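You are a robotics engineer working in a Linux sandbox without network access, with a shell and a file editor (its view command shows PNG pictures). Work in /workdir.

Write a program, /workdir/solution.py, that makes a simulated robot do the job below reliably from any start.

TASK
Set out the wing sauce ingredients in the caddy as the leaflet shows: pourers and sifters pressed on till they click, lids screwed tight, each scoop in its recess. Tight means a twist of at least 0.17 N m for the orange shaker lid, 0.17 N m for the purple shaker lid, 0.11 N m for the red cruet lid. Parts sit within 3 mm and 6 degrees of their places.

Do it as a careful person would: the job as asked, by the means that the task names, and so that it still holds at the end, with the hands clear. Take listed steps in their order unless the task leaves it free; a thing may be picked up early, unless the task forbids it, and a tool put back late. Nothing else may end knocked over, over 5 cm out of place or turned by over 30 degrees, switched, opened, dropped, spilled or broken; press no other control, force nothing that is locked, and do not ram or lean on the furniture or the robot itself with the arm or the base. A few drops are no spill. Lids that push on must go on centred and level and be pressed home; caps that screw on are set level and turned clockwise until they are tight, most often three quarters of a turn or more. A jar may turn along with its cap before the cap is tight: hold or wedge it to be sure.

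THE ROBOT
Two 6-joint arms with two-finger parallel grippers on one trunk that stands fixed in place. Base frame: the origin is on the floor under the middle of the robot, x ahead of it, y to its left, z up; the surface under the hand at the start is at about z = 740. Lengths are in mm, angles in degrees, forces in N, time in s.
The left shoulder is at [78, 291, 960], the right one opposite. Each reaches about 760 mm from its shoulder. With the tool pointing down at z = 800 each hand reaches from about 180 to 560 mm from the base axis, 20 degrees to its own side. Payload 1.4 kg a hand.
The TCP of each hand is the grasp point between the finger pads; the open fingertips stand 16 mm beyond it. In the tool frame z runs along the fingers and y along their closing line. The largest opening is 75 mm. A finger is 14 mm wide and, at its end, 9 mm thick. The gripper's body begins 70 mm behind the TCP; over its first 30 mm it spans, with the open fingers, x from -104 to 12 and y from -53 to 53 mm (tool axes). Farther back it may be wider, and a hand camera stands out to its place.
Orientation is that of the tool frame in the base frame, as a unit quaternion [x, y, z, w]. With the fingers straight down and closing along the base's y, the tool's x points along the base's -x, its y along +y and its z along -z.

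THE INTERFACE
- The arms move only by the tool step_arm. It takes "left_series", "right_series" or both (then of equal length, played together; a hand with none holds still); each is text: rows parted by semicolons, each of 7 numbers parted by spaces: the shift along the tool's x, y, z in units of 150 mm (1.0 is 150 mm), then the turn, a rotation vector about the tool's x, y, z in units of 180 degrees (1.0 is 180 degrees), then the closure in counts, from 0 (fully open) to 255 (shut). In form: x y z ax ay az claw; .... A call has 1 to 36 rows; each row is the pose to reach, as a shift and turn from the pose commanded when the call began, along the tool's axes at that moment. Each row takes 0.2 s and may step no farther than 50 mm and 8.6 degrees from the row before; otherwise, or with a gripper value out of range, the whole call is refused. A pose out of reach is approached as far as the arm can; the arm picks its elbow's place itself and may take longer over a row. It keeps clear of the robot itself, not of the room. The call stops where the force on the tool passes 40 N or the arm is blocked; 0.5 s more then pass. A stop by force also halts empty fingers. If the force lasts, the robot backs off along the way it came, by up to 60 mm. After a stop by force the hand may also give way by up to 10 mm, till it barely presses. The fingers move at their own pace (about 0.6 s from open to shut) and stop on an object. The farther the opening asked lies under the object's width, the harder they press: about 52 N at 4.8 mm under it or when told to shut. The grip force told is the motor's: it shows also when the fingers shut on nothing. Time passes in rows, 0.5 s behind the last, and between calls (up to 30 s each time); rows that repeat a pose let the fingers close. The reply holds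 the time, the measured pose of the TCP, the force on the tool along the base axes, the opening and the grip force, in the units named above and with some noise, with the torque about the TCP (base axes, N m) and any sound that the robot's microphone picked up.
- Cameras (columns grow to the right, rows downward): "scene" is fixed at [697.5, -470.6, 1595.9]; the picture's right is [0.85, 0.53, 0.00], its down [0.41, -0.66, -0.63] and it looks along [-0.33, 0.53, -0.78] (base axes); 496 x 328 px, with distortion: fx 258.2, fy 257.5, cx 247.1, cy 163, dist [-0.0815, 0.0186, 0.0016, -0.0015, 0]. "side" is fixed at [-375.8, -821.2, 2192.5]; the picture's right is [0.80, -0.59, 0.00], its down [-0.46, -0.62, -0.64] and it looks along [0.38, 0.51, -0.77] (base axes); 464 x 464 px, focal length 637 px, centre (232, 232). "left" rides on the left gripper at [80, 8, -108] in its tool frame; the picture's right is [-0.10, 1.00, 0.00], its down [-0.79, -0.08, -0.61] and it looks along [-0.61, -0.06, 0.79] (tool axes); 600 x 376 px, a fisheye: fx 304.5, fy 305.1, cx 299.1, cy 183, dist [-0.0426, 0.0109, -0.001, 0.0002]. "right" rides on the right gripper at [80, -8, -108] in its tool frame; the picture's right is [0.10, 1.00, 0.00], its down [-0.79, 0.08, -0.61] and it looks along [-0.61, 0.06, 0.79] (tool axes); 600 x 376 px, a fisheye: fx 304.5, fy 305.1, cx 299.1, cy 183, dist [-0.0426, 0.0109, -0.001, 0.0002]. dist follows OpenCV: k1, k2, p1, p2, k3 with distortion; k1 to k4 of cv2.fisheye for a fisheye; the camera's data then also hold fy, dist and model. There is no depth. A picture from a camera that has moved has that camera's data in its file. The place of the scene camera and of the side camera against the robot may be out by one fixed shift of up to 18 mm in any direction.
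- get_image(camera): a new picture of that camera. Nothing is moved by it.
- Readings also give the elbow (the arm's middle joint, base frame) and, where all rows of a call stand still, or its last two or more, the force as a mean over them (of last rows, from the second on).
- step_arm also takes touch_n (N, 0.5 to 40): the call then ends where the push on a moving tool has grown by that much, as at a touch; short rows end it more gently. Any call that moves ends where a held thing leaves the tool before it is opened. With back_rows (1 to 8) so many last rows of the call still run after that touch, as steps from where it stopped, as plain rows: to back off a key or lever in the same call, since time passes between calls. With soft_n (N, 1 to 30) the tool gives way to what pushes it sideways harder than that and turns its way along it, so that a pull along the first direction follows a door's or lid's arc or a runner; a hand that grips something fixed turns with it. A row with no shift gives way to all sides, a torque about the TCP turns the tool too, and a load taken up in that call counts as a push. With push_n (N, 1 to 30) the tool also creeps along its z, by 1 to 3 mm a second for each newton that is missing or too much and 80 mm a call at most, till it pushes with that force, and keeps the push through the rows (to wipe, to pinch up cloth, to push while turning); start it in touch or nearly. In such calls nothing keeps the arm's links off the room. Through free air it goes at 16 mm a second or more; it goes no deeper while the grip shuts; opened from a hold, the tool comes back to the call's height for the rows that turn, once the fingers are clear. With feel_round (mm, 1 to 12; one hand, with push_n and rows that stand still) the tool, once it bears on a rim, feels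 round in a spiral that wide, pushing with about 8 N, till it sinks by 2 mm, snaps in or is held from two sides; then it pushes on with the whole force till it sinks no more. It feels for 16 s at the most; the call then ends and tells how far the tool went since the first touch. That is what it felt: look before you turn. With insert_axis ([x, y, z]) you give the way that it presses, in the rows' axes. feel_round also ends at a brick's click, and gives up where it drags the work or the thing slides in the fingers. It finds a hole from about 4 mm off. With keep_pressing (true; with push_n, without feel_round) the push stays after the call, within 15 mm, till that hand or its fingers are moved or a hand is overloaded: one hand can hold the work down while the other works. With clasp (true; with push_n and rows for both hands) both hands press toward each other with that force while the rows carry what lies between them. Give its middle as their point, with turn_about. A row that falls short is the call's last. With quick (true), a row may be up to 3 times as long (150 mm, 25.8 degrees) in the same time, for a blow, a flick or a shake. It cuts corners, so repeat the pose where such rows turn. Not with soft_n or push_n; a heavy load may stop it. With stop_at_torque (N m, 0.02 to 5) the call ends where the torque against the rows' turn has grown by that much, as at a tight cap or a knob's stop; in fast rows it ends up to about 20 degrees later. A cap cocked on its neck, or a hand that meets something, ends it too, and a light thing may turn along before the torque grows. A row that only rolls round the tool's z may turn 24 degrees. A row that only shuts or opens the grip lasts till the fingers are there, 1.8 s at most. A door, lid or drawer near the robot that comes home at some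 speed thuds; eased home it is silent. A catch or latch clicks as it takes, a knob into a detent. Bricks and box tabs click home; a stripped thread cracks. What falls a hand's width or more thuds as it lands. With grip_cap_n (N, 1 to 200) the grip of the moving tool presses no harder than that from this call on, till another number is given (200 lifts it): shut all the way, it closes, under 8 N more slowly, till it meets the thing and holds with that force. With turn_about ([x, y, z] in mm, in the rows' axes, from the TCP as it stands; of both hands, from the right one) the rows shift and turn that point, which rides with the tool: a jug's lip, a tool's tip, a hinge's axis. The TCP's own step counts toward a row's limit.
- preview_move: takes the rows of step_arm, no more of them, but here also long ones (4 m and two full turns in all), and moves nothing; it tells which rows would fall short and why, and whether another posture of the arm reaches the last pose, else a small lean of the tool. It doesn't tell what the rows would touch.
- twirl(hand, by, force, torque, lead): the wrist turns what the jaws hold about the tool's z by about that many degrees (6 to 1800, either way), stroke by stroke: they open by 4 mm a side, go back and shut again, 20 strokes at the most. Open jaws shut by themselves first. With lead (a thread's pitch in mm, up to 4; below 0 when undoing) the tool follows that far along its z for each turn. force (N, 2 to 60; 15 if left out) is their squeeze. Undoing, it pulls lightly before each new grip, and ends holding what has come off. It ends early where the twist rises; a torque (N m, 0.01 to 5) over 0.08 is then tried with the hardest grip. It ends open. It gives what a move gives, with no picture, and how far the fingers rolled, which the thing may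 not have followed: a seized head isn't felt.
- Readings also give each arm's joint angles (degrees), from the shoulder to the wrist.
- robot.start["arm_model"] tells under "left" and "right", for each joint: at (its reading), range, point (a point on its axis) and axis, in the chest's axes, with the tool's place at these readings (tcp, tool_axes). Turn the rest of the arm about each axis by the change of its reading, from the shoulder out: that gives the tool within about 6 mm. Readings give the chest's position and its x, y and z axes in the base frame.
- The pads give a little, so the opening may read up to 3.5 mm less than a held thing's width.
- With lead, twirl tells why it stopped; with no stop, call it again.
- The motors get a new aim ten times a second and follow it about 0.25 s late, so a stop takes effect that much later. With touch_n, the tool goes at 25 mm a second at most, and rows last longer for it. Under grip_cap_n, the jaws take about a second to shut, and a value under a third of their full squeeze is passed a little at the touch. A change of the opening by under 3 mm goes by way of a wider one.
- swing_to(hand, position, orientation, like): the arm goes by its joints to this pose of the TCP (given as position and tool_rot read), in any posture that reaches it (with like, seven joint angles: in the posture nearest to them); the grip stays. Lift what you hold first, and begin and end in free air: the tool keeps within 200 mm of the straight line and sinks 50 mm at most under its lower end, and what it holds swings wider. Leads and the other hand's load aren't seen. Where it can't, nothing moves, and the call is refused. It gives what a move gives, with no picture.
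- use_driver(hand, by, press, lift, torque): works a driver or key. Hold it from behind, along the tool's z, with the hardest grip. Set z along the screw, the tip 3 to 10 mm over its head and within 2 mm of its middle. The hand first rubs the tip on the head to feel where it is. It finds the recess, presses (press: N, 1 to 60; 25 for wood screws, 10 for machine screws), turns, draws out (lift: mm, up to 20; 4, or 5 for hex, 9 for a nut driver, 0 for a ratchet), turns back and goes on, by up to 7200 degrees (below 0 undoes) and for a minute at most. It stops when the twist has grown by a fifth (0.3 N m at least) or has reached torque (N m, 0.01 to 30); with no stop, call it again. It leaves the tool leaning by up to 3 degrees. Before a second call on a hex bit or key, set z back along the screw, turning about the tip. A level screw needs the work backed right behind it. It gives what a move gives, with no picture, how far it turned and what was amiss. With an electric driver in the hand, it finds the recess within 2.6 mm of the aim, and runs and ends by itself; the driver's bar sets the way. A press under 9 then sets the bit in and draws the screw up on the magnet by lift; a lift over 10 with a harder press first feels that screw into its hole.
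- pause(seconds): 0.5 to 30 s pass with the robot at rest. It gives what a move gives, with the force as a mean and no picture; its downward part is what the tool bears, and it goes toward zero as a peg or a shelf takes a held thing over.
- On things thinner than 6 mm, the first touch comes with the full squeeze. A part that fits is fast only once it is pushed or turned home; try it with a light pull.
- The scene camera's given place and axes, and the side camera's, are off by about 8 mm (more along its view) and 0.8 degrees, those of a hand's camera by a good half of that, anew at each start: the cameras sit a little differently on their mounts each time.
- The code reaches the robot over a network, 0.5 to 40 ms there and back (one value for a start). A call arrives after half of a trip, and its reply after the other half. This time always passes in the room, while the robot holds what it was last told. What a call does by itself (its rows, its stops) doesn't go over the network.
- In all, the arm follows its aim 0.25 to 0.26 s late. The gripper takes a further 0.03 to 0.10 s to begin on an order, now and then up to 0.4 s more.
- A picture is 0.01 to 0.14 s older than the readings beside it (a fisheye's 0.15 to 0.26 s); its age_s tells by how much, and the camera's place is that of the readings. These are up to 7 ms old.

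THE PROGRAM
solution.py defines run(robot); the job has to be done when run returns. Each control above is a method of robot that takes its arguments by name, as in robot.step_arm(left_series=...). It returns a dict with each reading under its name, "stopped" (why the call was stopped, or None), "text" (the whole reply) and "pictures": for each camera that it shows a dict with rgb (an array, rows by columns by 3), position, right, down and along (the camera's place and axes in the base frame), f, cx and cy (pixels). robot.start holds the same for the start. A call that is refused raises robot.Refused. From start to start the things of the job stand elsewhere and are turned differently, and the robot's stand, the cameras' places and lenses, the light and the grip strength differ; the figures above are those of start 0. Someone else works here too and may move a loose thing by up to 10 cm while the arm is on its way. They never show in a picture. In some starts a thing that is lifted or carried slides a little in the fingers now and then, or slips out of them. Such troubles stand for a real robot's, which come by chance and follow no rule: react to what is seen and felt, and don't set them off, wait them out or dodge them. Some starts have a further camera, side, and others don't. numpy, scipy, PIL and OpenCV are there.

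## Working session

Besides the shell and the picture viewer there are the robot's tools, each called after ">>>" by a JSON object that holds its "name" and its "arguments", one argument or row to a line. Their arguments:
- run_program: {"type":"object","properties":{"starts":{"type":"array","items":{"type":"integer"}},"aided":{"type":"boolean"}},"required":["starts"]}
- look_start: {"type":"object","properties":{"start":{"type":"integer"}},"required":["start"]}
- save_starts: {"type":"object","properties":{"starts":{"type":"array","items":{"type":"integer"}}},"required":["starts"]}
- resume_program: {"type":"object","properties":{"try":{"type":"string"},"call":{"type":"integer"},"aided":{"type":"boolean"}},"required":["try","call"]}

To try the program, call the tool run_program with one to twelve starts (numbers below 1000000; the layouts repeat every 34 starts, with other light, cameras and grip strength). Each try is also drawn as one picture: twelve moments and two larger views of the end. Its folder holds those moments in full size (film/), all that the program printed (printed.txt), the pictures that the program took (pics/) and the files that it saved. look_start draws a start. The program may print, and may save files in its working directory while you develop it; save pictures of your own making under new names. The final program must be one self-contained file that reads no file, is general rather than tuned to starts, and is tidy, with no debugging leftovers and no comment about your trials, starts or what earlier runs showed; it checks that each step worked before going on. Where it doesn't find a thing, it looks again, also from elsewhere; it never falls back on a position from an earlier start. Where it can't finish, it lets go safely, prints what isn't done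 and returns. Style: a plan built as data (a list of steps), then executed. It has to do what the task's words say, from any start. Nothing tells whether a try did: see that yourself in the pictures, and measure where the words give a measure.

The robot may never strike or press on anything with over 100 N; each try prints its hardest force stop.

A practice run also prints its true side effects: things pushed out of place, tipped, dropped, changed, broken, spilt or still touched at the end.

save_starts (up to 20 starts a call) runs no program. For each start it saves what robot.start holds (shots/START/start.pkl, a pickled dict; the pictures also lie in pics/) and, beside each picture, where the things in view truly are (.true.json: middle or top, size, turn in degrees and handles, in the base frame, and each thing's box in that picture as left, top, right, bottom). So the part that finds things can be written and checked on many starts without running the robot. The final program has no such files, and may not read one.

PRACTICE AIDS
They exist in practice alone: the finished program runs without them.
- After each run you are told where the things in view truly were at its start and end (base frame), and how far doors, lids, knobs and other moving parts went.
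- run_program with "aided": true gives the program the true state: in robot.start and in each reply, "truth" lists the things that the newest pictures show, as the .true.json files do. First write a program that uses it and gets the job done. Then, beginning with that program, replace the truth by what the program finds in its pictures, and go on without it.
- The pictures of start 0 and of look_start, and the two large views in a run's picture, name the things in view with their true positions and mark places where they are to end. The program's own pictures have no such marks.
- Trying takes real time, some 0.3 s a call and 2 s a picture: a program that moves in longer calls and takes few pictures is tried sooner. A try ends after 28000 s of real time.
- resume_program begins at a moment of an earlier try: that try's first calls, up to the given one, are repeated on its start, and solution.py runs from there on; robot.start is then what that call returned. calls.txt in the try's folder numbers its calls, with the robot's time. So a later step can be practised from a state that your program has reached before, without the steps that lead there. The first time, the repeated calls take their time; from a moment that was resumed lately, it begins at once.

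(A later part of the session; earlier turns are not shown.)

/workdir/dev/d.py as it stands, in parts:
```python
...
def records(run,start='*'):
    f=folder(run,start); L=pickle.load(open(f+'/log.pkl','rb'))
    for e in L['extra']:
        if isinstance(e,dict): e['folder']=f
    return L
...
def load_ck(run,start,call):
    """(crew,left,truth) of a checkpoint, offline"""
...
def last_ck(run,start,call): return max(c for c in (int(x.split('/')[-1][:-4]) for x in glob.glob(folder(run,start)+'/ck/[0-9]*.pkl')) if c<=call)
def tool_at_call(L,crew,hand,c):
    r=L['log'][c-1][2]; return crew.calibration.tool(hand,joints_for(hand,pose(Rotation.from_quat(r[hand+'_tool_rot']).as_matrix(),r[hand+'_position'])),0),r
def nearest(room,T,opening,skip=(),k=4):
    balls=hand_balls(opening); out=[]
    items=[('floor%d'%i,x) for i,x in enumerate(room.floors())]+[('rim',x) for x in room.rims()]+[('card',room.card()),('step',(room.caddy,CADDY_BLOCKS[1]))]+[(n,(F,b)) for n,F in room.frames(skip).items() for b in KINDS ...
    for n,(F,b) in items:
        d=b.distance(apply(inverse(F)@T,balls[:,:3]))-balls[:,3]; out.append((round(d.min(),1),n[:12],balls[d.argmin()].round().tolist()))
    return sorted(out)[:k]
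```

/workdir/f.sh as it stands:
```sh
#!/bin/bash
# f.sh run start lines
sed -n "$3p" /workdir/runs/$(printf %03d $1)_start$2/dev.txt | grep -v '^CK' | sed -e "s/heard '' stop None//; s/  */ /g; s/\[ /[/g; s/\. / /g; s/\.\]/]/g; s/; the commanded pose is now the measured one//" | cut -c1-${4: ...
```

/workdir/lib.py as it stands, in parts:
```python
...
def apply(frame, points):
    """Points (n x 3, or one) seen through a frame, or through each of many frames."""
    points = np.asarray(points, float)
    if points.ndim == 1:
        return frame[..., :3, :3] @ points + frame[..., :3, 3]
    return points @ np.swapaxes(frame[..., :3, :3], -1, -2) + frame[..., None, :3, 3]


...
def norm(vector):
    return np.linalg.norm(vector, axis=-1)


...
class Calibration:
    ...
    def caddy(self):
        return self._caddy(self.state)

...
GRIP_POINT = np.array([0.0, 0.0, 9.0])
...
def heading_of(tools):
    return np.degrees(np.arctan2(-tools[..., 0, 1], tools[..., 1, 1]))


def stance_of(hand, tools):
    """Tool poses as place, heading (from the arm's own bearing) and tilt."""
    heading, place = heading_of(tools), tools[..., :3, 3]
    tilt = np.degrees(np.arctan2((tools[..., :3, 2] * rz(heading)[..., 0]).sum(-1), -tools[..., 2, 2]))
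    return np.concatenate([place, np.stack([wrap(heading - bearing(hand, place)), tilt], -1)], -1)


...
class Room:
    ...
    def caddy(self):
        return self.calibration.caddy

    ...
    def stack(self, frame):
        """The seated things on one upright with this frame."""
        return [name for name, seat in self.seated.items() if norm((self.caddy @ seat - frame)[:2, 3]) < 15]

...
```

```bash
cd /workdir && cat src/02t_things*; cat dev/d.py; cat dev/plantest.py; du -sh runs; df -h /workdir | tail -1
```

```text
# ---------------------------------------------------------------------------- things

TILTS = (-20, -10, 0, 10, 20, 26, 32, 37, 41, 45, 48, 52, 57, 62, 67)
HIGH_TILTS = (0, 20, 37, 45, 48, 52, 57, 62)
RIGHTING_TILTS = (-45, -40, -35, -30, -25, 45, 50, 55, 60, 65)
ALL_ROUND = tuple(range(0, 360, 10))


@dataclass(frozen=True)
class Grip:
    """A place to hold a thing by: the point under the fingertips, the width there, and how the tool may stand."""
    point: tuple
    width: float
    headings: tuple = ALL_ROUND
    tilts: tuple = TILTS
    cost: float = 0.0


@dataclass(frozen=True)
class Kind:
    """What is known of a thing beforehand. Its frame has its origin under its upright axis.

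    drawn lists blocks, the one of its colour first, each with the weights of its rim, its sides and its foot.
    colour is a logarithm, taken against the caddy's bamboo. period is the turn after which it looks the same.
    righting is the grip by which it can be stood up when it has fallen over.
    """
    name: str
    family: str
    colour: tuple
    drawn: tuple
    solids: tuple
    grips: tuple
    righting: Grip = None
    period: float = 0.0
    weight: float = 0.0

    @property
    def top(self):
        return max(block.high for block in self.solids)

    def edges(self, eye):
        parts = []
        for block, rim, sides, foot in self.drawn:
            around = 4 * int(np.clip((block.width + block.depth) / 7, 3, 11))
            upward = int(np.clip((block.high - block.low) / 4 + 1, 2, 10))
            parts += [block.rim(around, weight=rim), block.limbs(upward, eye, weight=sides),
                      block.foot(around, eye, weight=foot)]
        edges = Edges.join(parts)
        edges = edges[edges.weight > 0]
        for block in self.solids if self.family in ("pourer", "scoop") else ():
            edges = edges[~block.crosses(eye, edges.places, -0.7)]
        return edges

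    @property
    def lying(self):
        """Its frame when it lies on its side, with the middle of its coloured part over the origin."""
        body = self.drawn[0][0]
        return pose(rx(90), (0, (body.low + body.high) / 2, self.righting.width / 2))

    def lying_outline(self):
        """The level edges that it shows from above when it lies."""
        edges = self.edges(apply(inverse(self.lying), 400 * UP))
        places, along = apply(self.lying, edges.places), rotate(rx(90), edges.along)
        shown = (np.abs(along[:, 2]) < 0.7) & (places[:, 2] > self.lying[2, 3] - 4)
        places[:, 2] = 8 * np.round(places[:, 2] / 8)
        return Edges.of(places, along, unit(np.cross(UP, along)), weight=edges.weight)[shown]

    def rims(self, only_round):
        return Edges.join([block.rim(40, weight=rim) for block, rim, _, _ in self.drawn
                           if rim == 1 and (block.depth == 2 * block.corner or not only_round)])


def cruet(name, colour, weight, side, corner, neck, heights):
    fill, shoulder_z, neck_z, top = heights
    drawn = ((square(side - 3.6, corner - 1.8, 5, fill), 1, 1, 0.6), (disc(neck, neck_z, top - 0.7), 1, 1, 1),
             (disc(neck - 4.5, 0, top), 0.4, 0, 0))
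    solids = (square(side, corner, 0, shoulder_z), disc(neck, shoulder_z, neck_z, taper=(neck - side) / 2),
              disc(neck, neck_z, top))
    period = 0 if 2 * corner == side else 90
    righting = Grip((0, 0, 48), side, ALL_ROUND[::9 if period else 1], RIGHTING_TILTS)
    return Kind(name, "bottle", colour, drawn, solids, (Grip((0, 0, neck_z + 2), neck),), righting, period, weight)


def shaker(name, colour, weight, side, mouth, fill, top):
    ring = disc(mouth + 6.5, top - 15.6, top - 7.6)
    drawn = ((square(side - 4.3, 0.235 * side - 2, 7, fill), 1, 1, 0.6), (disc(mouth, top - 8, top - 0.5), 1, 1, 0),
             (disc(mouth - 3, 0, top + 1), 0.6, 0, 0), (ring, 0.5, 1, 1))
    solids = (square(side, 9, 0, top - 22), ring, disc(mouth, 0, top))
    righting = Grip((0, 0, 40), side, ALL_ROUND[::9], RIGHTING_TILTS)
    return Kind(name, "bottle", colour, drawn, solids, (Grip((0, 0, top - 14), ring.width),), righting, 90, weight)


def pourer(name, colour, size):
    collar, spout, lip = disc(size, 0, 13.8), disc(11.9, 14, 27, taper=-1.8), disc(13.9, 27.5, 29)
    drawn = ((collar, 1, 1, 1), (spout, 0, 1, 0), (lip, 1, 0, 0), (disc(10.3, 0, 29), 1, 0, 0))
    grips = (Grip((0, 0, 2.5), size), Grip((0, 0, 16.5), 14.3, tilts=HIGH_TILTS, cost=1.5))
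    righting = Grip((0, 0, 1.5), size, tilts=RIGHTING_TILTS)
    return Kind(name, "pourer", colour, drawn, (collar, disc(13, 14, 29)), grips, righting)


def cap(name, family, colour, size, top, grip_low):
    body = disc(size, 0, top)
    grips = (Grip((0, 0, grip_low), size), Grip((0, 0, top - 6), size, tilts=HIGH_TILTS, cost=1.5))
    return Kind(name, family, colour, ((body, 1, 1, 1),), (body,), grips[:1 + (family == "lid")])


def scoop(name, size, top):
    bowl, peg = disc(size, 0, top, taper=2.8), disc(8.2, 0, 10, y=FOOT_Y - BOWL_Y)
    start, end = size / 2 + 9.2, 102.3
    handle = Block(13, end - start, 4, 10.3, 15.1, y=-(end + start) / 2)
    neck = Block(9, 12, 0, top - 4, top - 0.5, y=-size / 2 - 5)
    grips = tuple(Grip((0, -along, 7.0), 13, (90, -90)) for along in (start + 9, start + 24, 76))
    slanted = tuple(90 + lean + back for lean in (-45, -30, -15, 0, 15, 30, 45) for back in (0, 180))
    return Kind(name, "scoop", (-2.45, -2.1, -0.9), ((bowl, 1, 1, 1), (handle, 1, 0, 1), (peg, 0, 1, 0.6)),
                (bowl, handle, peg, neck), grips + (Grip((0, 0, top - 5), size, slanted, cost=1.2),), period=360)


KINDS = {kind.name: kind for kind in (
    cruet("soy cruet", (-0.95, -0.75, -0.25), 2.2, 41, 20.5, 19.0, (77.5, 84, 100.2, 122)),
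    cruet("vinegar cruet", (0.27, 0.5, 0.8), 2.5, 46.2, 23.1, 24.7, (77.7, 84, 100.4, 126)),
    cruet("maple cruet", (0.0, -0.2, -0.22), 3.7, 44.4, 9.8, 22.9, (85.3, 92, 108, 128)),
    shaker("ginger shaker", (-0.03, 0.1, 0.27), 1.5, 41.8, 28.4, 62.0, 88),
    shaker("garlic shaker", (0.13, 0.4, 0.82), 1.8, 50.9, 36.2, 68.4, 94),
    pourer("blue pourer", (-1.7, -0.9, 0.1), 25.3), pourer("beige pourer", (0.0, 0.1, 0.35), 31.5),
    cap("yellow sifter", "sifter", (0.1, 0.2, -0.4), 34.6, 8.6, 1.5),
    cap("white sifter", "sifter", (0.2, 0.4, 0.9), 42.6, 8.6, 1.5),
    cap("red cruet lid", "lid", (0.0, -1.0, -0.5), 30.2, 17.0, 4),
    cap("orange shaker lid", "lid", (0.1, -0.2, -0.9), 42.3, 19.3, 5),
    cap("purple shaker lid", "lid", (-0.5, -0.6, 0.5), 50.4, 19.3, 5),
    scoop("half teaspoon scoop", 22.2, 11.8), scoop("teaspoon scoop", 27.7, 13.0),
    scoop("half tablespoon scoop", 31.6, 15.0), scoop("tablespoon scoop", 39.6, 19.0))}

TRAY_RIM, TRAY_FLOOR = Block(320, 240, 16, 0, 12, wall=3), Block(320, 240, 16, 0, 4)
CARD_LEAN, CARD_WIDTH, CARD_HEIGHT = 29.5, 425.0, 304.0
PALER, BLUER = (-0.3, 0.3, 1), (-1, 0, 1)


def tray_edges(eye):
    """A tray's silhouette."""
    return Edges.join([TRAY_RIM.rim(140, BLUER)[TRAY_RIM.facing(140, eye) <= 0], TRAY_RIM.foot(140, eye, BLUER)])


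def leaflet_edges(eye):
    """The leaflet's frame has its origin in the middle of its foot, and x toward its back."""
    part, slope, sideways = np.linspace(0.03, 0.97, 30)[:, None], ry(CARD_LEAN) @ UP, np.array([0, 1.0, 0])
    return Edges.join([Edges.of((part - 0.5) * CARD_WIDTH * sideways, sideways, slope, PALER)]
                      + [Edges.of(side * CARD_WIDTH / 2 * sideways + part * CARD_HEIGHT * slope, slope, -side * sideways)
                         for side in (-1, 1)])
import sys,pickle,time,glob; sys.path[:0]=['/workdir','/workdir/tools','/workdir/dev']
from lib import *; from mont import mont
np.set_printoptions(precision=2,suppress=True,linewidth=170)
def folder(run,start='*'): return sorted(glob.glob(f'/workdir/runs/{run:03d}_start{start}'))[0]
def records(run,start='*'):
    f=folder(run,start); L=pickle.load(open(f+'/log.pkl','rb'))
    for e in L['extra']:
        if isinstance(e,dict): e['folder']=f
    return L
def mkshot(e):
    C=e['camera']; rgb=cv2.imread(f"{e['folder']}/sh/{e['call']}.png")[...,::-1]
    S=Shot(dict(rgb=rgb,f=e['focal'][0],fy=e['focal'][1],cx=e['centre'][0],cy=e['centre'][1],dist=e['dist'],right=C[:3,0],down=C[:3,1],along=C[:3,2],position=C[:3,3]),e['hand'],e['opening'])
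    S.joints,S.play,S.tag,S.rec,S.bamboo=e['joints'],e['play'],e['tag'],e,e.get('bamboo')
    cover_gripper(S,e['mount']); return S
def load(run,start='*',tag=None):
    L=records(run,start); cal=Calibration()
    for e in L['extra']:
        if isinstance(e,tuple) and e[0]=='state': cal.state,cal.mount=e[1],e[2]
    return [mkshot(e) for e in L['extra'] if isinstance(e,dict) and (tag is None or e['tag']==tag)],cal,L
def gam(rgb,g=0.75): return (255*(np.clip(rgb,0,255)/255)**g).astype(np.uint8)
def crop(S,at,half=45,k=4,edges=None,frame=None,g=0.75):
    """pinhole view toward `at`, upright, +-half mm, k px/mm"""
    eye=S.camera[:3,3]; z=unit(at-eye); x=unit(np.cross(z,UP)+1e-6); y=np.cross(z,x); t=(np.arange(int(2*half*k))+.5)/k-half
    im=gam(sample(S.rgb,S.pixels(at+t[None,:,None]*x+t[:,None,None]*y),cv2.INTER_CUBIC),g)
    if edges is not None:
        P=apply(frame,edges.places)-eye; P=P/(P@z)[:,None]*norm(at-eye)
        for u,v in zip(P@x,P@y): cv2.circle(im,(int((u+half)*k),int((v+half)*k)),1 if k>2.5 else 0,(0,255,0),-1)
    return im
def draw(shot,items,k=1,g=0.8):
    im=cv2.resize(gam(shot.rgb,g),None,fx=k,fy=k,interpolation=cv2.INTER_CUBIC)
    for model,frame,*col in items:
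        if frame is None: continue
        for u in shot.project(apply(frame,model(inverse(frame)[:3,3]).places)): cv2.circle(im,(int((u[0]+.5)*k),int((u[1]+.5)*k)),0 if k<2 else 1,col[0] if col else (0,255,0),-1)
    return im
def frames(s,cal):
    from layouts import truth
    T=truth(s%34); c=T['bamboo caddy']; G=cal.caddy@inverse(pose(rz(c['yaw']),[*c['centre'][:2],740])); F={}
    for n,t in T.items():
        if n not in KINDS: continue
        F[n]=G@pose(rz(t['yaw']),[*t['centre'][:2],t['centre'][2]-t['size'][2]/2])
        if 'scoop' in n: F[n]=F[n]@shift(0,t['size'][1]/2-t['size'][0]/2,0)
    return F
def recs(run,start='*'): return {e['call']:e for e in records(run,start)['extra'] if isinstance(e,dict)}
def showfit(e,name,half=40,k=4,both=True,g=0.6):
    S=mkshot(e); f=[x for x in e['fits'] if x[0]==name][-1]; F=S.camera@f[1]; K=KINDS[name]
    at=apply(F,[0,-35 if K.family=='scoop' else 0,K.top*(0.6 if K.family=='bottle' else .5)]); E=K.edges(inverse(f[1])[:3,3])
    a=crop(S,at,half,k,None,None,g); b=crop(S,at,half,k,E,F,g); cv2.putText(b,f"{e['call']} {f[2]:.2f}",(4,14),0,.5,(255,255,0),1)
    return [a,b] if both else [b]
def save(ims,cols,name='a'):
    h,w=ims[0].shape[:2]; ims=[cv2.resize(i,(w,h)) for i in ims]; ims+=[np.zeros_like(ims[0])]*(-len(ims)%cols)
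    cv2.imwrite(f'/workdir/view/{name}.png',np.vstack([np.hstack(ims[i:i+cols]) for i in range(0,len(ims),cols)])[...,::-1])
def true_frame(e,name,caddy=None):
    """true pose (my base frame) of a thing at a record, mapped through the caddy"""
    f=[x for x in e['fits'] if x[0]==name][-1]; t=f[6]
    if t is None: return None
    F=pose(rz(t['yaw']),[*t['centre'][:2],(t['centre'][2]-t['size'][2]/2+t['foot_top_z'][0])/2 if 'foot_top_z' in t else t['centre'][2]-t['size'][2]/2])
    if 'scoop' in name: F=F@shift(0,t['size'][1]/2-t['size'][0]/2,0)
    return caddy@F
def gauge(run,start='*'):
    L=records(run,start); st=[e for e in L['extra'] if isinstance(e,tuple) and e[0]=='state'][0][1]; c=L['truth']['bamboo caddy']
    return Calibration._caddy(st)@inverse(pose(rz(c['yaw']),[*c['centre'][:2],740])),pose(rz(c['yaw']),[*c['centre'][:2],740])
def load_ck(run,start,call):
    """(crew,left,truth) of a checkpoint, offline"""
    import types,lib
    m=types.ModuleType('solmod'); m.__dict__.update(vars(lib)); sys.modules['solmod']=m; f=folder(run,start); first=pickle.load(open(f+'/ck/lens.pkl','rb'))
    class U(pickle.Unpickler):
        def persistent_load(s,p):
            if p=='robot': return None
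            if p[0]=='kind': return KINDS[p[1]]
            if p[0]=='step': return replace(next(x for x in PLAN if x.name==p[1]),stage=p[2])
            S=Shot(first[p[1]],p[1]); cover_gripper(S,nominal_mount(p[1])); return S
    (crew,left),truth=U(open(f'{f}/ck/{call}.pkl','rb')).load()
    for k,v in dict(fast=set(),missed=[]).items(): crew.room.__dict__.setdefault(k,v)
    return crew,left,truth
def last_ck(run,start,call): return max(c for c in (int(x.split('/')[-1][:-4]) for x in glob.glob(folder(run,start)+'/ck/[0-9]*.pkl')) if c<=call)
def tool_at_call(L,crew,hand,c):
    r=L['log'][c-1][2]; return crew.calibration.tool(hand,joints_for(hand,pose(Rotation.from_quat(r[hand+'_tool_rot']).as_matrix(),r[hand+'_position'])),0),r
def nearest(room,T,opening,skip=(),k=4):
    balls=hand_balls(opening); out=[]
    items=[('floor%d'%i,x) for i,x in enumerate(room.floors())]+[('rim',x) for x in room.rims()]+[('card',room.card()),('step',(room.caddy,CADDY_BLOCKS[1]))]+[(n,(F,b)) for n,F in room.frames(skip).items() for b in KINDS[n].solids]
    for n,(F,b) in items:
        d=b.distance(apply(inverse(F)@T,balls[:,:3]))-balls[:,3]; out.append((round(d.min(),1),n[:12],balls[d.argmin()].round().tolist()))
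    return sorted(out)[:k]
from d import *
def room_of(l):
    st,mount,loose,trays,leaf=pickle.load(open(f'/workdir/dev/rooms/{l}.pkl','rb')); cal=Calibration(); cal.state,cal.mount=st,mount
    room=Room(cal); room.loose,room.trays,room.leaflet=dict(loose),trays,leaf; return room
def plan(l):
    room=room_of(l); rng=np.random.default_rng(0); t=time.time(); out=[f'layout {l} n={len(room.loose)} caddy {room.calibration.state[-3:]}']
    P=arrange(room)
    for step in P:
        if step.stage>1 and step.name in room.loose:
            later=room.imagine(seats_of([o for o in PLAN if o.stage<step.stage])); a,b=effort(later,step)[0],effort(room,step)[0]
            if a>b+DETOUR:
                c,h,spot=choose_way(room,step.name,hold_costs(later,step.name,room.caddy@seats_of(PLAN)[step.name]),rng,later)
                out.append(f'  forward {step.name} {a:.1f} {b:.1f} -> {c:.1f} {h} {None if spot is None else spot[:3,3]}')
                if spot is not None: room.put(step.name,spot)
    line='  '
    for stage in range(0,6):
        steps=[s for s in P if s.stage==stage]
        while steps:
            step=most_urgent(room,steps); steps.remove(step); seat=seats_of(PLAN)[step.name]; txt=step.name.replace('half ','h').replace('tablespoon','TB').replace('teaspoon','ts').split()[0][:6]+':'
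            if step.name in room.loose:
                for k in range(3):
                    c,h,spot=choose_way(room,step.name,hold_costs(room,step.name,room.caddy@seat,step.exacting),rng)
                    txt+=f'{h[0]}{c:.1f}'
                    if spot is None: break
                    txt+='>'; room.vacated.append(room.loose[step.name][:3,3]); room.put(step.name,spot)
                room.vacated.append(room.loose[step.name][:3,3])
            room.forget(step.name); room.seated[step.name]=seat
            if stage==4:
                try: c,h,tilt,a,b=choose_strokes(room,step.name); txt+=f'[{h[0]}{c:.1f} t{tilt} s{a-b:.0f}]'
                except Setback: txt+='[NONE]'
            line+=txt+' '
    out.append(line+f' ({time.time()-t:.0f}s)'); return '\n'.join(out)
if __name__=='__main__':
    for l in sys.argv[1:]: print(plan(int(l)),flush=True)
2.1G	runs
/dev/vda        252G  3.7G   78G   5% /
```

```bash
cd /workdir && for s in 38 39 40 42 44 46 47 48 49 50; do echo "== $s"; grep -nE "^[a-z].*: |STOP|MOVED" runs/034_start$s/dev.txt | cut -c1-170 | head -40; done
```

```text
== 38
230:433   !! MOVED hTB [52. -8.  0.] to [563.0, -260.0, 748.0] yaw 79.0 79.0 tilt 0 0
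340:half tablespoon scoop: it is not where it was
347:half tablespoon scoop: it is not where it was
358:828   !! MOVED TB [-1.  0. 32.] to [388.0, -133.0, 786.0] yaw -91.0 -91.0 tilt 0 0
360:829   !! MOVED TB [ 19. 408.  17.] to [407.0, 275.0, 803.0] yaw -91.0 -90.0 tilt 0 3
363:832   !! MOVED TB [ -4.  -1. -23.] to [403.0, 274.0, 780.0] yaw -90.0 -90.0 tilt 3 7
367:835   !! MOVED TB [ 0.  0. -6.] to [403.0, 274.0, 774.0] yaw -90.0 -90.0 tilt 7 7
372:843   !! MOVED TB [ 4.  1. -1.] to [407.0, 275.0, 770.0] yaw -91.0 -92.0 tilt 6 5
375:845   !! MOVED TB [-1. -5.  1.] to [403.0, 270.0, 771.0] yaw -89.0 -89.0 tilt 5 4
383:half tablespoon scoop: it does not sit right
390:half tablespoon scoop: it is not where it was
391:half tablespoon scoop: no hand can bring it there
420:teaspoon scoop: it is not where it was
486:half tablespoon scoop: it is not where it was
== 39
== 40
144:maple cruet: it does not go in
332:705   !! MOVED orange [28. 10.  0.] to [411.0, -411.0, 750.0] yaw 153.0 153.0 tilt 0 0
359:759   !! MOVED garlic [ 3. -1.  2.] to [474.0, 14.0, 799.0] yaw 2.0 1.0 tilt 0 7
360:759   !! MOVED white [ 8. -1.  2.] to [479.0, 14.0, 844.0] yaw -162.0 -162.0 tilt 0 7
361:759   !! MOVED purple [ 8. -1.  2.] to [479.0, 14.0, 843.0] yaw -114.0 -115.0 tilt 0 7
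363:orange shaker lid: the hand met something
368:776   !! MOVED garlic [-4. -1. -1.] to [469.0, 13.0, 798.0] yaw 1.0 0.0 tilt 6 2
369:776   !! MOVED white [-9. -1. -1.] to [469.0, 12.0, 843.0] yaw -162.0 -164.0 tilt 6 2
370:776   !! MOVED purple [-9. -1. -2.] to [469.0, 12.0, 841.0] yaw -115.0 -117.0 tilt 6 2
372:786   !! MOVED white [3. 2. 0.] to [473.0, 14.0, 843.0] yaw -165.0 -164.0 tilt 2 2
373:786   !! MOVED purple [3. 2. 0.] to [473.0, 14.0, 841.0] yaw -118.0 -117.0 tilt 2 2
374:788   !! MOVED white [ 3. -2.  1.] to [476.0, 12.0, 844.0] yaw -164.0 -162.0 tilt 2 5
375:788   !! MOVED purple [ 3. -2.  1.] to [476.0, 12.0, 842.0] yaw -117.0 -115.0 tilt 2 5
376:790   !! MOVED white [-4.  2. -1.] to [470.0, 14.0, 842.0] yaw -164.0 -165.0 tilt 3 0
377:790   !! MOVED purple [-3.  2. -1.] to [470.0, 14.0, 841.0] yaw -117.0 -118.0 tilt 3 0
378:799   !! MOVED garlic [4. 1. 1.] to [473.0, 13.0, 799.0] yaw 0.0 1.0 tilt 4 5
379:799   !! MOVED white [8. 3. 0.] to [477.0, 12.0, 844.0] yaw -164.0 -162.0 tilt 4 5
380:799   !! MOVED purple [8. 3. 0.] to [477.0, 12.0, 842.0] yaw -117.0 -115.0 tilt 4 5
381:801   !! MOVED garlic [-3.  1. -2.] to [470.0, 14.0, 797.0] yaw 1.0 -2.0 tilt 5 0
382:801   !! MOVED white [-7.  1. -2.] to [470.0, 14.0, 842.0] yaw -163.0 -165.0 tilt 5 0
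383:801   !! MOVED purple [-7.  1. -1.] to [470.0, 14.0, 841.0] yaw -115.0 -118.0 tilt 5 0
384:810   !! MOVED garlic [4. 1. 1.] to [473.0, 13.0, 799.0] yaw 0.0 1.0 tilt 4 5
385:810   !! MOVED white [8. 3. 0.] to [477.0, 12.0, 844.0] yaw -164.0 -162.0 tilt 4 5
386:810   !! MOVED purple [8. 3. 0.] to [477.0, 12.0, 842.0] yaw -117.0 -115.0 tilt 4 5
387:811   !! MOVED white [-5.  0. -1.] to [472.0, 12.0, 843.0] yaw -162.0 -165.0 tilt 5 2
388:811   !! MOVED purple [-5.  0.  0.] to [472.0, 12.0, 842.0] yaw -115.0 -118.0 tilt 5 2
389:821   !! MOVED white [7. 4. 1.] to [476.0, 13.0, 844.0] yaw -164.0 -162.0 tilt 3 4
390:821   !! MOVED purple [6. 4. 0.] to [475.0, 13.0, 842.0] yaw -117.0 -115.0 tilt 3 4
391:825   !! MOVED yellow [-2. -3.  1.] to [467.0, 77.0, 837.0] yaw -145.0 -144.0 tilt 0 2
392:825   !! MOVED orange [-2. -3.  1.] to [467.0, 77.0, 836.0] yaw -136.0 -135.0 tilt 0 3
393:826   !! MOVED white [-6.  2. -2.] to [469.0, 14.0, 842.0] yaw -164.0 -164.0 tilt 3 0
394:826   !! MOVED purple [-6.  2. -1.] to [469.0, 14.0, 841.0] yaw -116.0 -116.0 tilt 3 0
== 42
203:white sifter: the hand met something
209:white sifter: the hand met something
273:494   !! MOVED beige [ 1. -7.  1.] to [553.0, -17.0, 881.0] yaw -93.0 -94.0 tilt 1 4
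274:496   !! MOVED vinegar [2. 3. 0.] to [554.0, -9.0, 814.0] yaw -136.0 -135.0 tilt 4 2
275:496   !! MOVED beige [ 4.  7. -1.] to [556.0, -10.0, 880.0] yaw -94.0 -94.0 tilt 4 2
276:497   !! MOVED beige [-4.  2.  0.] to [552.0, -8.0, 880.0] yaw -94.0 -94.0 tilt 2 0
277:505   !! MOVED beige [ 0. -4.  0.] to [552.0, -12.0, 880.0] yaw -94.0 -94.0 tilt 0 1
278:507   !! MOVED beige [5. 5. 0.] to [557.0, -7.0, 880.0] yaw -94.0 -95.0 tilt 2 2
279:508   !! MOVED beige [-5. -1.  0.] to [552.0, -8.0, 880.0] yaw -95.0 -95.0 tilt 2 0
280:516   !! MOVED vinegar [ 0. -4.  1.] to [552.0, -12.0, 814.0] yaw -136.0 -137.0 tilt 0 3
281:516   !! MOVED beige [ 1. -7.  0.] to [553.0, -15.0, 880.0] yaw -95.0 -95.0 tilt 0 3
282:518   !! MOVED beige [3. 5. 0.] to [556.0, -10.0, 880.0] yaw -95.0 -95.0 tilt 3 2
283:519   !! MOVED beige [-4.  1.  0.] to [552.0, -9.0, 880.0] yaw -95.0 -95.0 tilt 2 0
284:527   !! MOVED beige [ 1. -5.  0.] to [553.0, -14.0, 880.0] yaw -95.0 -96.0 tilt 0 2
285:529   !! MOVED beige [5. 5. 0.] to [558.0, -9.0, 880.0] yaw -96.0 -96.0 tilt 2 3
286:530   !! MOVED beige [-6.  0.  0.] to [552.0, -9.0, 880.0] yaw -96.0 -96.0 tilt 3 0
287:537   !! MOVED beige [ 0. -4.  0.] to [552.0, -13.0, 880.0] yaw -96.0 -97.0 tilt 0 2
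288:542   !! MOVED beige [5. 6. 0.] to [557.0, -14.0, 881.0] yaw -97.0 -96.0 tilt 5 4
289:543   !! MOVED vinegar [-2.  3. -1.] to [552.0, -8.0, 813.0] yaw -137.0 -137.0 tilt 4 0
290:543   !! MOVED beige [-5.  6. -1.] to [552.0, -8.0, 880.0] yaw -96.0 -96.0 tilt 4 0
423:half tablespoon scoop: it does not go in
== 44
68:ginger shaker: it is not where it was
72:ginger shaker: it is not where it was
77:ginger shaker: it is not where it was
85:227   STOP right hand out of reach, approached as far as the arm can F [ 0.5 -1.4  0.4] [189.  94. 844.  98.  41.]
87:ginger shaker: right hand out of reach, approached as far as the arm can
89:231   STOP left hand out of reach, approached as far as the arm can F [ 0.3 -0.3  1.1] [187.  99. 874.  77. -20.]
90:ginger shaker: left hand out of reach, approached as far as the arm can
94:236   STOP left hand out of reach, approached as far as the arm can F [-0.1  0.6  0.5] [181.  95. 870.  41.  -1.]
96:ginger shaker: left hand out of reach, approached as far as the arm can
100:ginger shaker: it is not where it was
234:439   !! MOVED maple [ 6.  3. -2.] to [424.0, 82.0, 814.0] yaw -90.0 -90.0 tilt 7 0
235:455   !! MOVED maple [-4. -1.  1.] to [420.0, 80.0, 815.0] yaw -87.0 -89.0 tilt 0 5
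236:460   !! MOVED maple [ 5.  4. -2.] to [423.0, 82.0, 814.0] yaw -90.0 -91.0 tilt 7 1
237:469   !! MOVED maple [ 5. -1.  2.] to [429.0, 81.0, 816.0] yaw -91.0 -90.0 tilt 0 6
239:purple shaker lid: the hand met something
240:471   !! MOVED maple [-5.  0. -2.] to [424.0, 81.0, 814.0] yaw -90.0 -90.0 tilt 6 0
428:tablespoon scoop: it does not go in
505:ginger shaker: it is not where it was
510:ginger shaker: it is not where it was
515:ginger shaker: it is not where it was
516:ginger shaker: no hand can bring it there
== 46
229:442   !! MOVED white [-4.  0. -1.] to [487.0, 110.0, 842.0] yaw -30.0 -30.0 tilt 2 0
230:455   !! MOVED white [-1.  7.  1.] to [488.0, 115.0, 844.0] yaw -27.0 -29.0 tilt 2 4
231:459   !! MOVED garlic [ 1. -3. -2.] to [488.0, 109.0, 797.0] yaw 81.0 81.0 tilt 5 0
232:459   !! MOVED white [ 0. -8. -2.] to [488.0, 109.0, 842.0] yaw -29.0 -29.0 tilt 5 0
233:470   !! MOVED yellow [ 3.  3. -1.] to [422.0, 119.0, 836.0] yaw -86.0 -85.0 tilt 3 0
234:470   !! MOVED orange [ 3.  3. -1.] to [422.0, 119.0, 836.0] yaw -39.0 -39.0 tilt 3 0
235:471   !! MOVED white [1. 4. 1.] to [489.0, 113.0, 843.0] yaw -29.0 -30.0 tilt 0 2
236:472   !! MOVED white [ 0. -4.  0.] to [489.0, 109.0, 843.0] yaw -30.0 -30.0 tilt 2 1
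237:486   !! MOVED white [5. 1. 1.] to [492.0, 109.0, 843.0] yaw -28.0 -31.0 tilt 0 4
238:487   !! MOVED white [-3.  5.  1.] to [489.0, 114.0, 844.0] yaw -31.0 -29.0 tilt 4 4
239:490   !! MOVED garlic [-2. -3. -2.] to [487.0, 109.0, 797.0] yaw 81.0 80.0 tilt 4 0
240:490   !! MOVED white [-3. -6. -2.] to [487.0, 109.0, 842.0] yaw -29.0 -31.0 tilt 4 0
== 47
5:68   !! MOVED garlic [-63. -54.   0.] to [381.0, 443.0, 791.0] yaw 102.0 103.0 tilt 0 0
8:garlic shaker: it is not where it was
252:509   !! MOVED beige [-4.  1.  0.] to [471.0, 176.0, 880.0] yaw 3.0 3.0 tilt 0 2
253:512   !! MOVED beige [ 3. -2.  0.] to [475.0, 175.0, 880.0] yaw 3.0 3.0 tilt 2 0
== 48
== 49
51:155   STOP stopped in row 7 (left hand): the held thing left the tool; the commanded pose is now the measured one F [-0.3  0.1 -0.4] [484. 586. 900.  -4.  21.]
52:soy cruet: stopped in row 7 (left hand): the held thing left the tool; the commanded pose is now the measured one
311:767   !! MOVED hTB [  3. -11.  10.] to [228.0, -229.0, 758.0] yaw 5.0 0.0 tilt 0 16
312:767   !! MOVED ts [3. 2. 0.] to [346.0, -184.0, 752.0] yaw 143.0 143.0 tilt 0 0
314:half tablespoon scoop: the grip missed
315:768   !! MOVED hTB [ -2.  -1. -10.] to [226.0, -230.0, 748.0] yaw 0.0 4.0 tilt 16 0
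323:789   !! MOVED hTB [-1. 12.  0.] to [225.0, -218.0, 748.0] yaw 4.0 3.0 tilt 0 0
325:half tablespoon scoop: the grip missed
327:802   STOP right hand out of reach, approached as far as the arm can F [ 1.5 -0.9  0.4] [ 219. -218.  809.   64.   18.]
328:half tablespoon scoop: right hand out of reach, approached as far as the arm can
== 50
309:673   !! MOVED beige [ 0. -4.  0.] to [455.0, 68.0, 880.0] yaw 150.0 150.0 tilt 0 2
310:684   !! MOVED beige [ 1. -5.  0.] to [455.0, 67.0, 880.0] yaw 148.0 147.0 tilt 0 2
311:686   !! MOVED beige [3. 5. 0.] to [458.0, 72.0, 880.0] yaw 147.0 147.0 tilt 2 2
312:687   !! MOVED beige [-4. -1.  0.] to [454.0, 71.0, 880.0] yaw 147.0 147.0 tilt 2 0
313:695   !! MOVED beige [ 0. -5.  0.] to [454.0, 67.0, 880.0] yaw 147.0 146.0 tilt 0 2
314:697   !! MOVED vinegar [2. 3. 0.] to [456.0, 72.0, 814.0] yaw 61.0 60.0 tilt 2 2
315:697   !! MOVED beige [4. 6. 0.] to [458.0, 73.0, 880.0] yaw 146.0 145.0 tilt 2 2
316:698   !! MOVED beige [-2.  5.  0.] to [456.0, 78.0, 880.0] yaw 145.0 145.0 tilt 2 3
317:701   !! MOVED beige [-2. -6.  0.] to [454.0, 72.0, 880.0] yaw 145.0 145.0 tilt 3 0
318:706   !! MOVED beige [ 2. -3.  0.] to [456.0, 69.0, 880.0] yaw 145.0 145.0 tilt 0 2
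319:707   !! MOVED beige [ 2. -5.  1.] to [458.0, 64.0, 881.0] yaw 145.0 145.0 tilt 2 4
320:709   !! MOVED beige [3. 4. 0.] to [461.0, 68.0, 881.0] yaw 145.0 145.0 tilt 4 4
321:710   !! MOVED vinegar [-2.  5.  0.] to [455.0, 75.0, 814.0] yaw 61.0 62.0 tilt 4 3
322:710   !! MOVED beige [-5. 11.  0.] to [456.0, 79.0, 881.0] yaw 145.0 147.0 tilt 4 3
323:712   !! MOVED vinegar [ 0. -4. -1.] to [455.0, 71.0, 813.0] yaw 62.0 62.0 tilt 4 1
324:712   !! MOVED beige [-2. -8. -1.] to [455.0, 71.0, 880.0] yaw 147.0 147.0 tilt 4 1
325:719   !! MOVED vinegar [ 2. -3.  1.] to [456.0, 68.0, 814.0] yaw 62.0 62.0 tilt 0 4
326:719   !! MOVED beige [ 4. -7.  1.] to [458.0, 64.0, 881.0] yaw 147.0 147.0 tilt 0 4
327:722   !! MOVED beige [4. 4. 0.] to [462.0, 67.0, 881.0] yaw 147.0 147.0 tilt 5 4
328:723   !! MOVED vinegar [-2.  5.  0.] to [455.0, 75.0, 814.0] yaw 63.0 65.0 tilt 4 4
329:723   !! MOVED beige [-6. 12.  0.] to [456.0, 79.0, 881.0] yaw 147.0 150.0 tilt 4 4
330:726   !! MOVED vinegar [-1. -4. -1.] to [454.0, 71.0, 813.0] yaw 64.0 64.0 tilt 4 1
331:726   !! MOVED beige [-2. -8. -1.] to [455.0, 71.0, 880.0] yaw 149.0 149.0 tilt 4 1
```

```bash
cd /workdir && ./f.sh 34 40 334,400 400 | grep -v MOVED; echo; ./f.sh 34 42 196,216 200;  ./f.sh 34 42 262,296 500 | grep -v MOVED; echo;  ./f.sh 34 50 296,336 700 | grep -v MOVED
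```

```text
708 see orange ok sup 0.93 seen 1.00 ch [26.2 12.4 2.8 -0.1 -0.1 0 ] lean 0.1 err [1.4 -1 2.8]
712 see orange ok sup 0.94 seen 1.00 ch [0.1 -0.1 -0.4 -0.1 -0.1 0 ] lean 0.3 err [1.5 -0.9 2.4]
714 closed off [0.1 0 -0.9] opening 41.3 / 42.3 F [-0.1 -0.1 1.6]
716 see orange ok sup 0.96 seen 0.69 ch [-0.2 0.3 -0.4 -0.2 -0.2 -0 ] lean 0.6 err [1.5 -1.1 2.3]
717 taken stance [403 -407 798 -33 26] open 41.3 in hand [6.4 -0 21.3] F [0.4 -0.1 -0.5] true [486.2 7.5 33 ] yaw -118 tilt 0
720 caddy sup 0.90 seen 0.34 surprise 0.6 d [0.2 0.1 -0.2 -0 -0 0 ]
720 see orange ok sup 0.91 seen 0.69 ch [0.1 -0 0.1 -0 -0 0 ] lean 0.4 err [0.5 0.9 0.6]
720 see yellow ok sup 0.82 seen 1.00 ch [0.2 -0.1 0 0 0 -0 ] lean 0.0 err [-0.5 1.2 0.3]
723 caddy sup 0.89 seen 0.38 surprise 0.7 d [0.1 -0.2 -0.2 -0 -0 0 ]
723 see orange ok sup 0.85 seen 0.69 ch [-0 0.1 -0 -0 -0 0 ] lean 0.4 err [0.8 0.5 0.7]
723 see yellow ok sup 0.86 seen 0.31 ch [-0 0 -0 -0 -0 0] lean 0.0 err [-0.5 1.1 0.3]
723 approach off [-0.4 -0.2 20.7 0.3 0.2 0.1] push 0.1 [28 25] true [-3.7 75.1 108 ] yaw 4 tilt 1
729 descend off [-0.3 0.5 12.1 -0.2 -0 0 ] push 1.9 true [-4.7 74.1 101 ] yaw 4 tilt 0
729 STIR (4.5, 0)
732 descend off [0 1.3 0.8 0.3 -0.1 0 ] push 1.7 true [-2.7 75.1 89 ] yaw 4 tilt 0
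734 let_go off [-0 1.3 0.6 0.3 -0.1 0.1] push 0.2 true [-2.7 74.1 88 ] yaw 4 tilt 0
737 caddy sup 0.88 seen 0.36 surprise 1.0 d [-0.1 0.6 0.4 0.1 0.1 -0 ]
737 see orange ok sup 0.87 seen 0.93 ch [-0.1 0.6 0 -0 -0 -0 ] lean 0.0 err [-0.1 0.7 0 ]
737 check_seat orange 0.6
737 left 0.6 true [-2.7 74.1 88 ] yaw 4 tilt 0 seat [-3.2 75.2 88 ]
741 caddy sup 0.82 seen 0.37 surprise 1.2 d [0.7 0.4 0.5 0.1 -0.1 -0 ]
741 see orange ok sup 0.88 seen 1.00 ch [0.2 1 1.1 -0 0 -0 ] lean 0.0 err [0.3 -0.3 1.1]
745 see orange ok sup 0.88 seen 1.00 ch [0.1 -0 -0.2 -0 0 -0 ] lean 0.1 err [0.2 -0.3 0.9]
748 closed off [0.4 -0.2 1.3] opening 41.5 / 42.3 F [0.4 0.2 2.2]
763 twists -40:-0.01 -52:0.03 -64:0.05 -76:0.00 -88:0.05 -100:0.02 -112:0.03 -124:0.05 -128:0.03 true [-2.7 74.1 88 ] yaw -95 tilt 0
orange shaker lid: the hand met something
767 caddy sup 0.78 seen 0.34 surprise 0.8 d [0.3 -0.3 0.1 -0 -0 -0 ]
767 see orange ok sup 0.90 seen 1.00 ch [0.5 0.4 0.7 -0 0 -0 ] lean 0.0 err [-0.3 0.1 0.7]
773 see orange ok sup 0.92 seen 1.00 ch [0.3 -0.4 -0.5 0 0.1 -0 ] lean 0.1 err [-0.8 0.3 0.2]
777 closed off [-1.8 0.5 -2.7] opening 40.6 / 42.3 F [-0.8 0.4 0.3]
844 twists -60:0.03 -72:0.08 -84:0.03 -96:0.04 -108:0.04 -120:0.08 -128:0.08 -60:0.06 -72:0.05 -84:0.06 -96:0.08 -108:0.04 -120:0.07 -128:0.04 -60:0.06 -72:0.06 -84:0.02 -96:0.06 -108:0.05 -120:0.04 -128:0.02 -60:0.03 -72:0.07 -84:0.07 -96:0.04 -108:0.03 -120:0.08 -128:0.06 -60:0.06 -71:0.11 -74:0.11 -76:0.16 -80:0.17 -82:0.17 -85:0.22 -88:0.26 -90:0.31 -94:0.30 -96:0.32 -99:0.34 -103:0.23 -104:0.
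844 STEP screw_on orange shaker lid True 139 calls cpu 12
844 take hTB right
848 caddy sup 0.70 seen 0.51 surprise 1.1 d [0.2 0.4 -0.2 -0 -0 -0.1]
848 see hTB ok sup 0.74 seen 0.93 ch [-3.3 1.4 1.7 -1.7 -0.1 0.7] lean 1.8 err [1.3 0.6 1.7]


371 take white right
374 caddy sup 0.69 seen 0.27 surprise 1.5 d [-1.2 0 -0.1 -0.1 0.1 -0 ]
374 see white ok sup 0.78 seen 1.00 ch [0.9 2.6 1.1 0 -0 0 ] lean 0.0 err [1.4 0.1 1.1]
374 see ts NO sup 0.00 seen 0.00 ch [0 0 0 0 0 0] lean 1.2 err [2.1 3.3 1.1]
378 see white ok sup 0.86 seen 1.00 ch [-0.1 0 0 0 -0 0 ] lean 0.0 err [1.4 0.1 1.1]
380 closed off [0 2.5 8.5] opening 53.4 / 42.6 F [-0.7 -3 6.4]
white sifter: the hand met something
381 take white right
384 caddy sup 0.68 seen 0.25 surprise 0.9 d [-0.1 0.3 -0.5 0 -0 -0 ]
384 see white ok sup 0.66 seen 1.00 ch [-0.2 0.7 0.4 0 0 0 ] lean 0.0 err [1.6 -0.5 0.4]
390 see white ok sup 0.73 seen 1.00 ch [0.1 0.5 -0 0 0 0 ] lean 0.0 err [1.4 -1 0.4]
392 closed off [2.8 1.5 6.6] opening 53.1 / 42.6 F [-0.5 -2.2 5 ]
white sifter: the hand met something
393 take white right
396 caddy --
396 caddy --
396 see white ok sup 0.84 seen 1.00 ch [-0.2 1 0.5 -0 -0 -0 ] lean 0.0 err [1.7 -1.5 0.5]
400 see white ok sup 0.81 seen 1.00 ch [0.4 -0.5 0.8 0 0 0 ] lean 0.0 err [1.4 -0.9 1.4]
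404 closed off [-1.2 -0.2 -0 ] opening 41.5 / 42.6 F [-0.5 -0.1 0.9]
406 see white ok sup 0.82 seen 0.76 ch [-0.1 0.7 -0.3 -0 -0 0 ] lean 0.1 err [1.6 -1.7 1.2]

468 descend off [0.1 0.8 0.7 0.1 0 0.1] push 2.8 true [-4 73 89] yaw -141 tilt 1
470 let_go off [0.3 0.4 1 -0 -0.2 0.1] push 0.2 true [-4 74 88] yaw -141 tilt 0
473 caddy sup 0.65 seen 0.18 surprise 0.6 d [0.2 0.3 -0.3 0 -0 -0 ]
473 see orange ok sup 0.82 seen 1.00 ch [-0.5 -0.7 0 0 -0.1 -0 ] lean 0.1 err [-0.3 -1.3 0 ]
473 check_seat orange 0.9
473 left 0.9 true [-4 74 88] yaw -141 tilt 0 seat [-4.6 71.9 88 ]
477 caddy sup 0.61 seen 0.29 surprise 2.2 d [1.6 -2.2 -0.5 -0.2 -0.2 0.1]
477 see orange ok sup 0.87 seen 1.00 ch [-0.2 -0.9 -0.2 0 -0 0 ] lean 0.0 err [-0.4 -0.3 -0.2]
483 see orange ok sup 0.84 seen 1.00 ch [-0.5 0.9 0.3 -0 -0 0 ] lean 0.1 err [0.3 -1 0.1]
488 closed off [0.2 0.3 -2.7] opening 41.2 / 42.3 F [0.6 -0.8 1.5]
560 twists 22:0.03 11:0.02 -1:0.03 -13:0.01 -25:0.06 -37:0.07 -45:0.06 23:0.05 11:0.03 -1:0.08 -13:0.02 -25:0.05 -37:0.02 -45:0.12 23:0.03 11:0.05 -1:0.05 -13:0.04 -25:0.02 -37:0.06 -45:0.10 23:0.00 11:0.07 -2:0.02 -13:0.08 -25:0.06 -37:0.04 -45:0.13 23:0.01 11:0.00 -1:0.06 -13:0.06 -25:0.05 -37:0.13 -40:0.14 -43:0.11 -45:0.14 23:0.03 11:0.00 -1:0.04 -13:0.15 -15:0.22 -18:0.24 -21:0.32 -24:0.30 -27:0.32 -30:0.28 -31:0.59 true [-3 73 85] yaw 127 tilt 0
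560 STEP screw_on orange shaker lid True 132 calls cpu 10
560 take red right
564 caddy --
564 see red ok sup 0.90 seen 1.00 ch [1.3 3.9 -0.6 -0 0 -0 ] lean 0.0 


647 tap off [1.2 -1.7 6.4 -0.6 0 0.2] push 0.3 true [-3.7 73.1 93 ] yaw -175 tilt 1
649 descend off [0.8 -2.1 1.7 -0.3 -0.1 0.1] push 3.3 true [-3.7 73.1 89 ] yaw -176 tilt 1
651 let_go off [1.3 -2.1 -2.3 -0.8 -0.3 0.1] push 0.0 true [-2.7 74.1 88 ] yaw -176 tilt 0
654 caddy sup 0.81 seen 0.29 surprise 0.5 d [0.2 0.1 -0.2 0 -0 0 ]
654 see orange ok sup 0.81 seen 1.00 ch [0.2 -1.1 -0.3 0.1 0 -0 ] lean 0.1 err [-0.2 -0.3 -0.3]
654 check_seat orange 1.2
654 left 1.2 true [-2.7 74.1 88 ] yaw -176 tilt 0 seat [-3.9 73.1 88 ]
658 caddy sup 0.77 seen 0.26 surprise 0.7 d [0.3 -0.1 -0 -0 -0 0 ]
658 see orange ok sup 0.87 seen 1.00 ch [-0.3 -1.2 0.3 0 -0 0 ] lean 0.0 err [1 -0.1 0.3]
658 see hTB NO sup 0.00 seen 0.00 ch [0 0 0 0 0 0] lean 1.5 err [1.2 -1.8 0.3]
662 see orange ok sup 0.90 seen 1.00 ch [-0.4 -0.2 0.8 0 -0 0 ] lean 0.1 err [1.3 -0.4 1.1]
664 closed off [0.7 0.6 0.5] opening 41.4 / 42.3 F [0.6 -0.3 1.6]
741 twists 31:0.02 19:-0.01 7:0.05 -6:0.02 -17:0.09 -21:0.03 -24:0.11 -26:0.03 -29:0.02 -37:0.15 30:0.05 19:0.05 6:0.03 -5:0.03 -17:0.04 -29:0.00 -37:0.17 31:0.03 19:0.01 7:0.03 -5:0.02 -17:0.07 -29:0.08 -36:0.20 30:0.04 19:0.02 7:0.04 -5:0.05 -17:0.04 -29:0.03 -37:0.07 31:0.02 19:0.03 7:0.07 -5:0.05 -17:0.10 -20:0.08 -23:0.06 -35:0.08 -37:0.03 31:0.00 19:0.02 7:0.05 -4:0.16 -7:0.18 -10:0.20 -13:0.23 -16:0.32 -18:0.33 -22:0.36 -24:0.53 true [-3.7 73.1 85 ] yaw 93 tilt 0
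741 STEP screw_on orange shaker lid True 126 calls cpu 8
741 take hTB left
744 caddy sup 0.56 seen 0.18 surprise 0.5 d [-0.4 0.5 0.1 0.1 0 -0 ]
```

```bash
cd /workdir && ./py <<'E'
for st,calls,hand in ((42,(493,494,495,496,497,505,506,507,508,516,517,518),None),(50,(672,673,684,685,686,687,707,708,709,710),None),(40,(757,758,759,776,777,786,787,788,789,790,797,798,799,800,801),None),(44,(437,438,439,455,456,460,468,469,470),None),(46,(440,441,442,455,456,457,458,459,486,487),None)):
    L=records(34,st); ck=last_ck(34,st,calls[0]); crew,left,truth=load_ck(34,st,ck); room=crew.room
    print('start',st,'ck',ck,'caddy',room.calibration.state[-3:])
    for c in calls:
        kw=L['log'][c-1][1]; hand='left' if 'left_series' in str(kw) else 'right' if 'right_series' in str(kw) else hand
        T,r=tool_at_call(L,crew,hand,c); op=r[hand+'_width']
        lid=min([n for n in room.seated if 'lid' in n],key=lambda n:norm((room.caddy@room.seated[n])[:2,3]-apply(T,GRIP_POINT)[:2]))
        print(c,hand[0],'hd %.0f tilt %.0f'%(heading_of(T),stance_of(hand,T)[4]),'op',op,'off',(apply(T,GRIP_POINT)-(room.caddy@room.seated[lid])[:3,3]).round(1),nearest(room,T,op,room.stack(room.caddy@room.seated[lid]),2))
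E
```

```text
start 42 ck 473 caddy [ 472.51   71.88 -178.71]Traceback (most recent call last):
  File "<string>", line 2, in <module>
    import sys; exec(sys.stdin.read())
                ~~~~^^^^^^^^^^^^^^^^^^
  File "<string>", line 6, in <module>
  File "/workdir/dev/d.py", line 77, in tool_at_call
    r=L['log'][c-1][2]; return crew.calibration.tool(hand,joints_for(hand,pose(Rotation.from_quat(r[hand+'_tool_rot']).as_matrix(),r[hand+'_position'])),0),r
                                                                                                    ~~~~^~~~~~~~~~~~
TypeError: unsupported operand type(s) for +: 'NoneType' and 'str'
```

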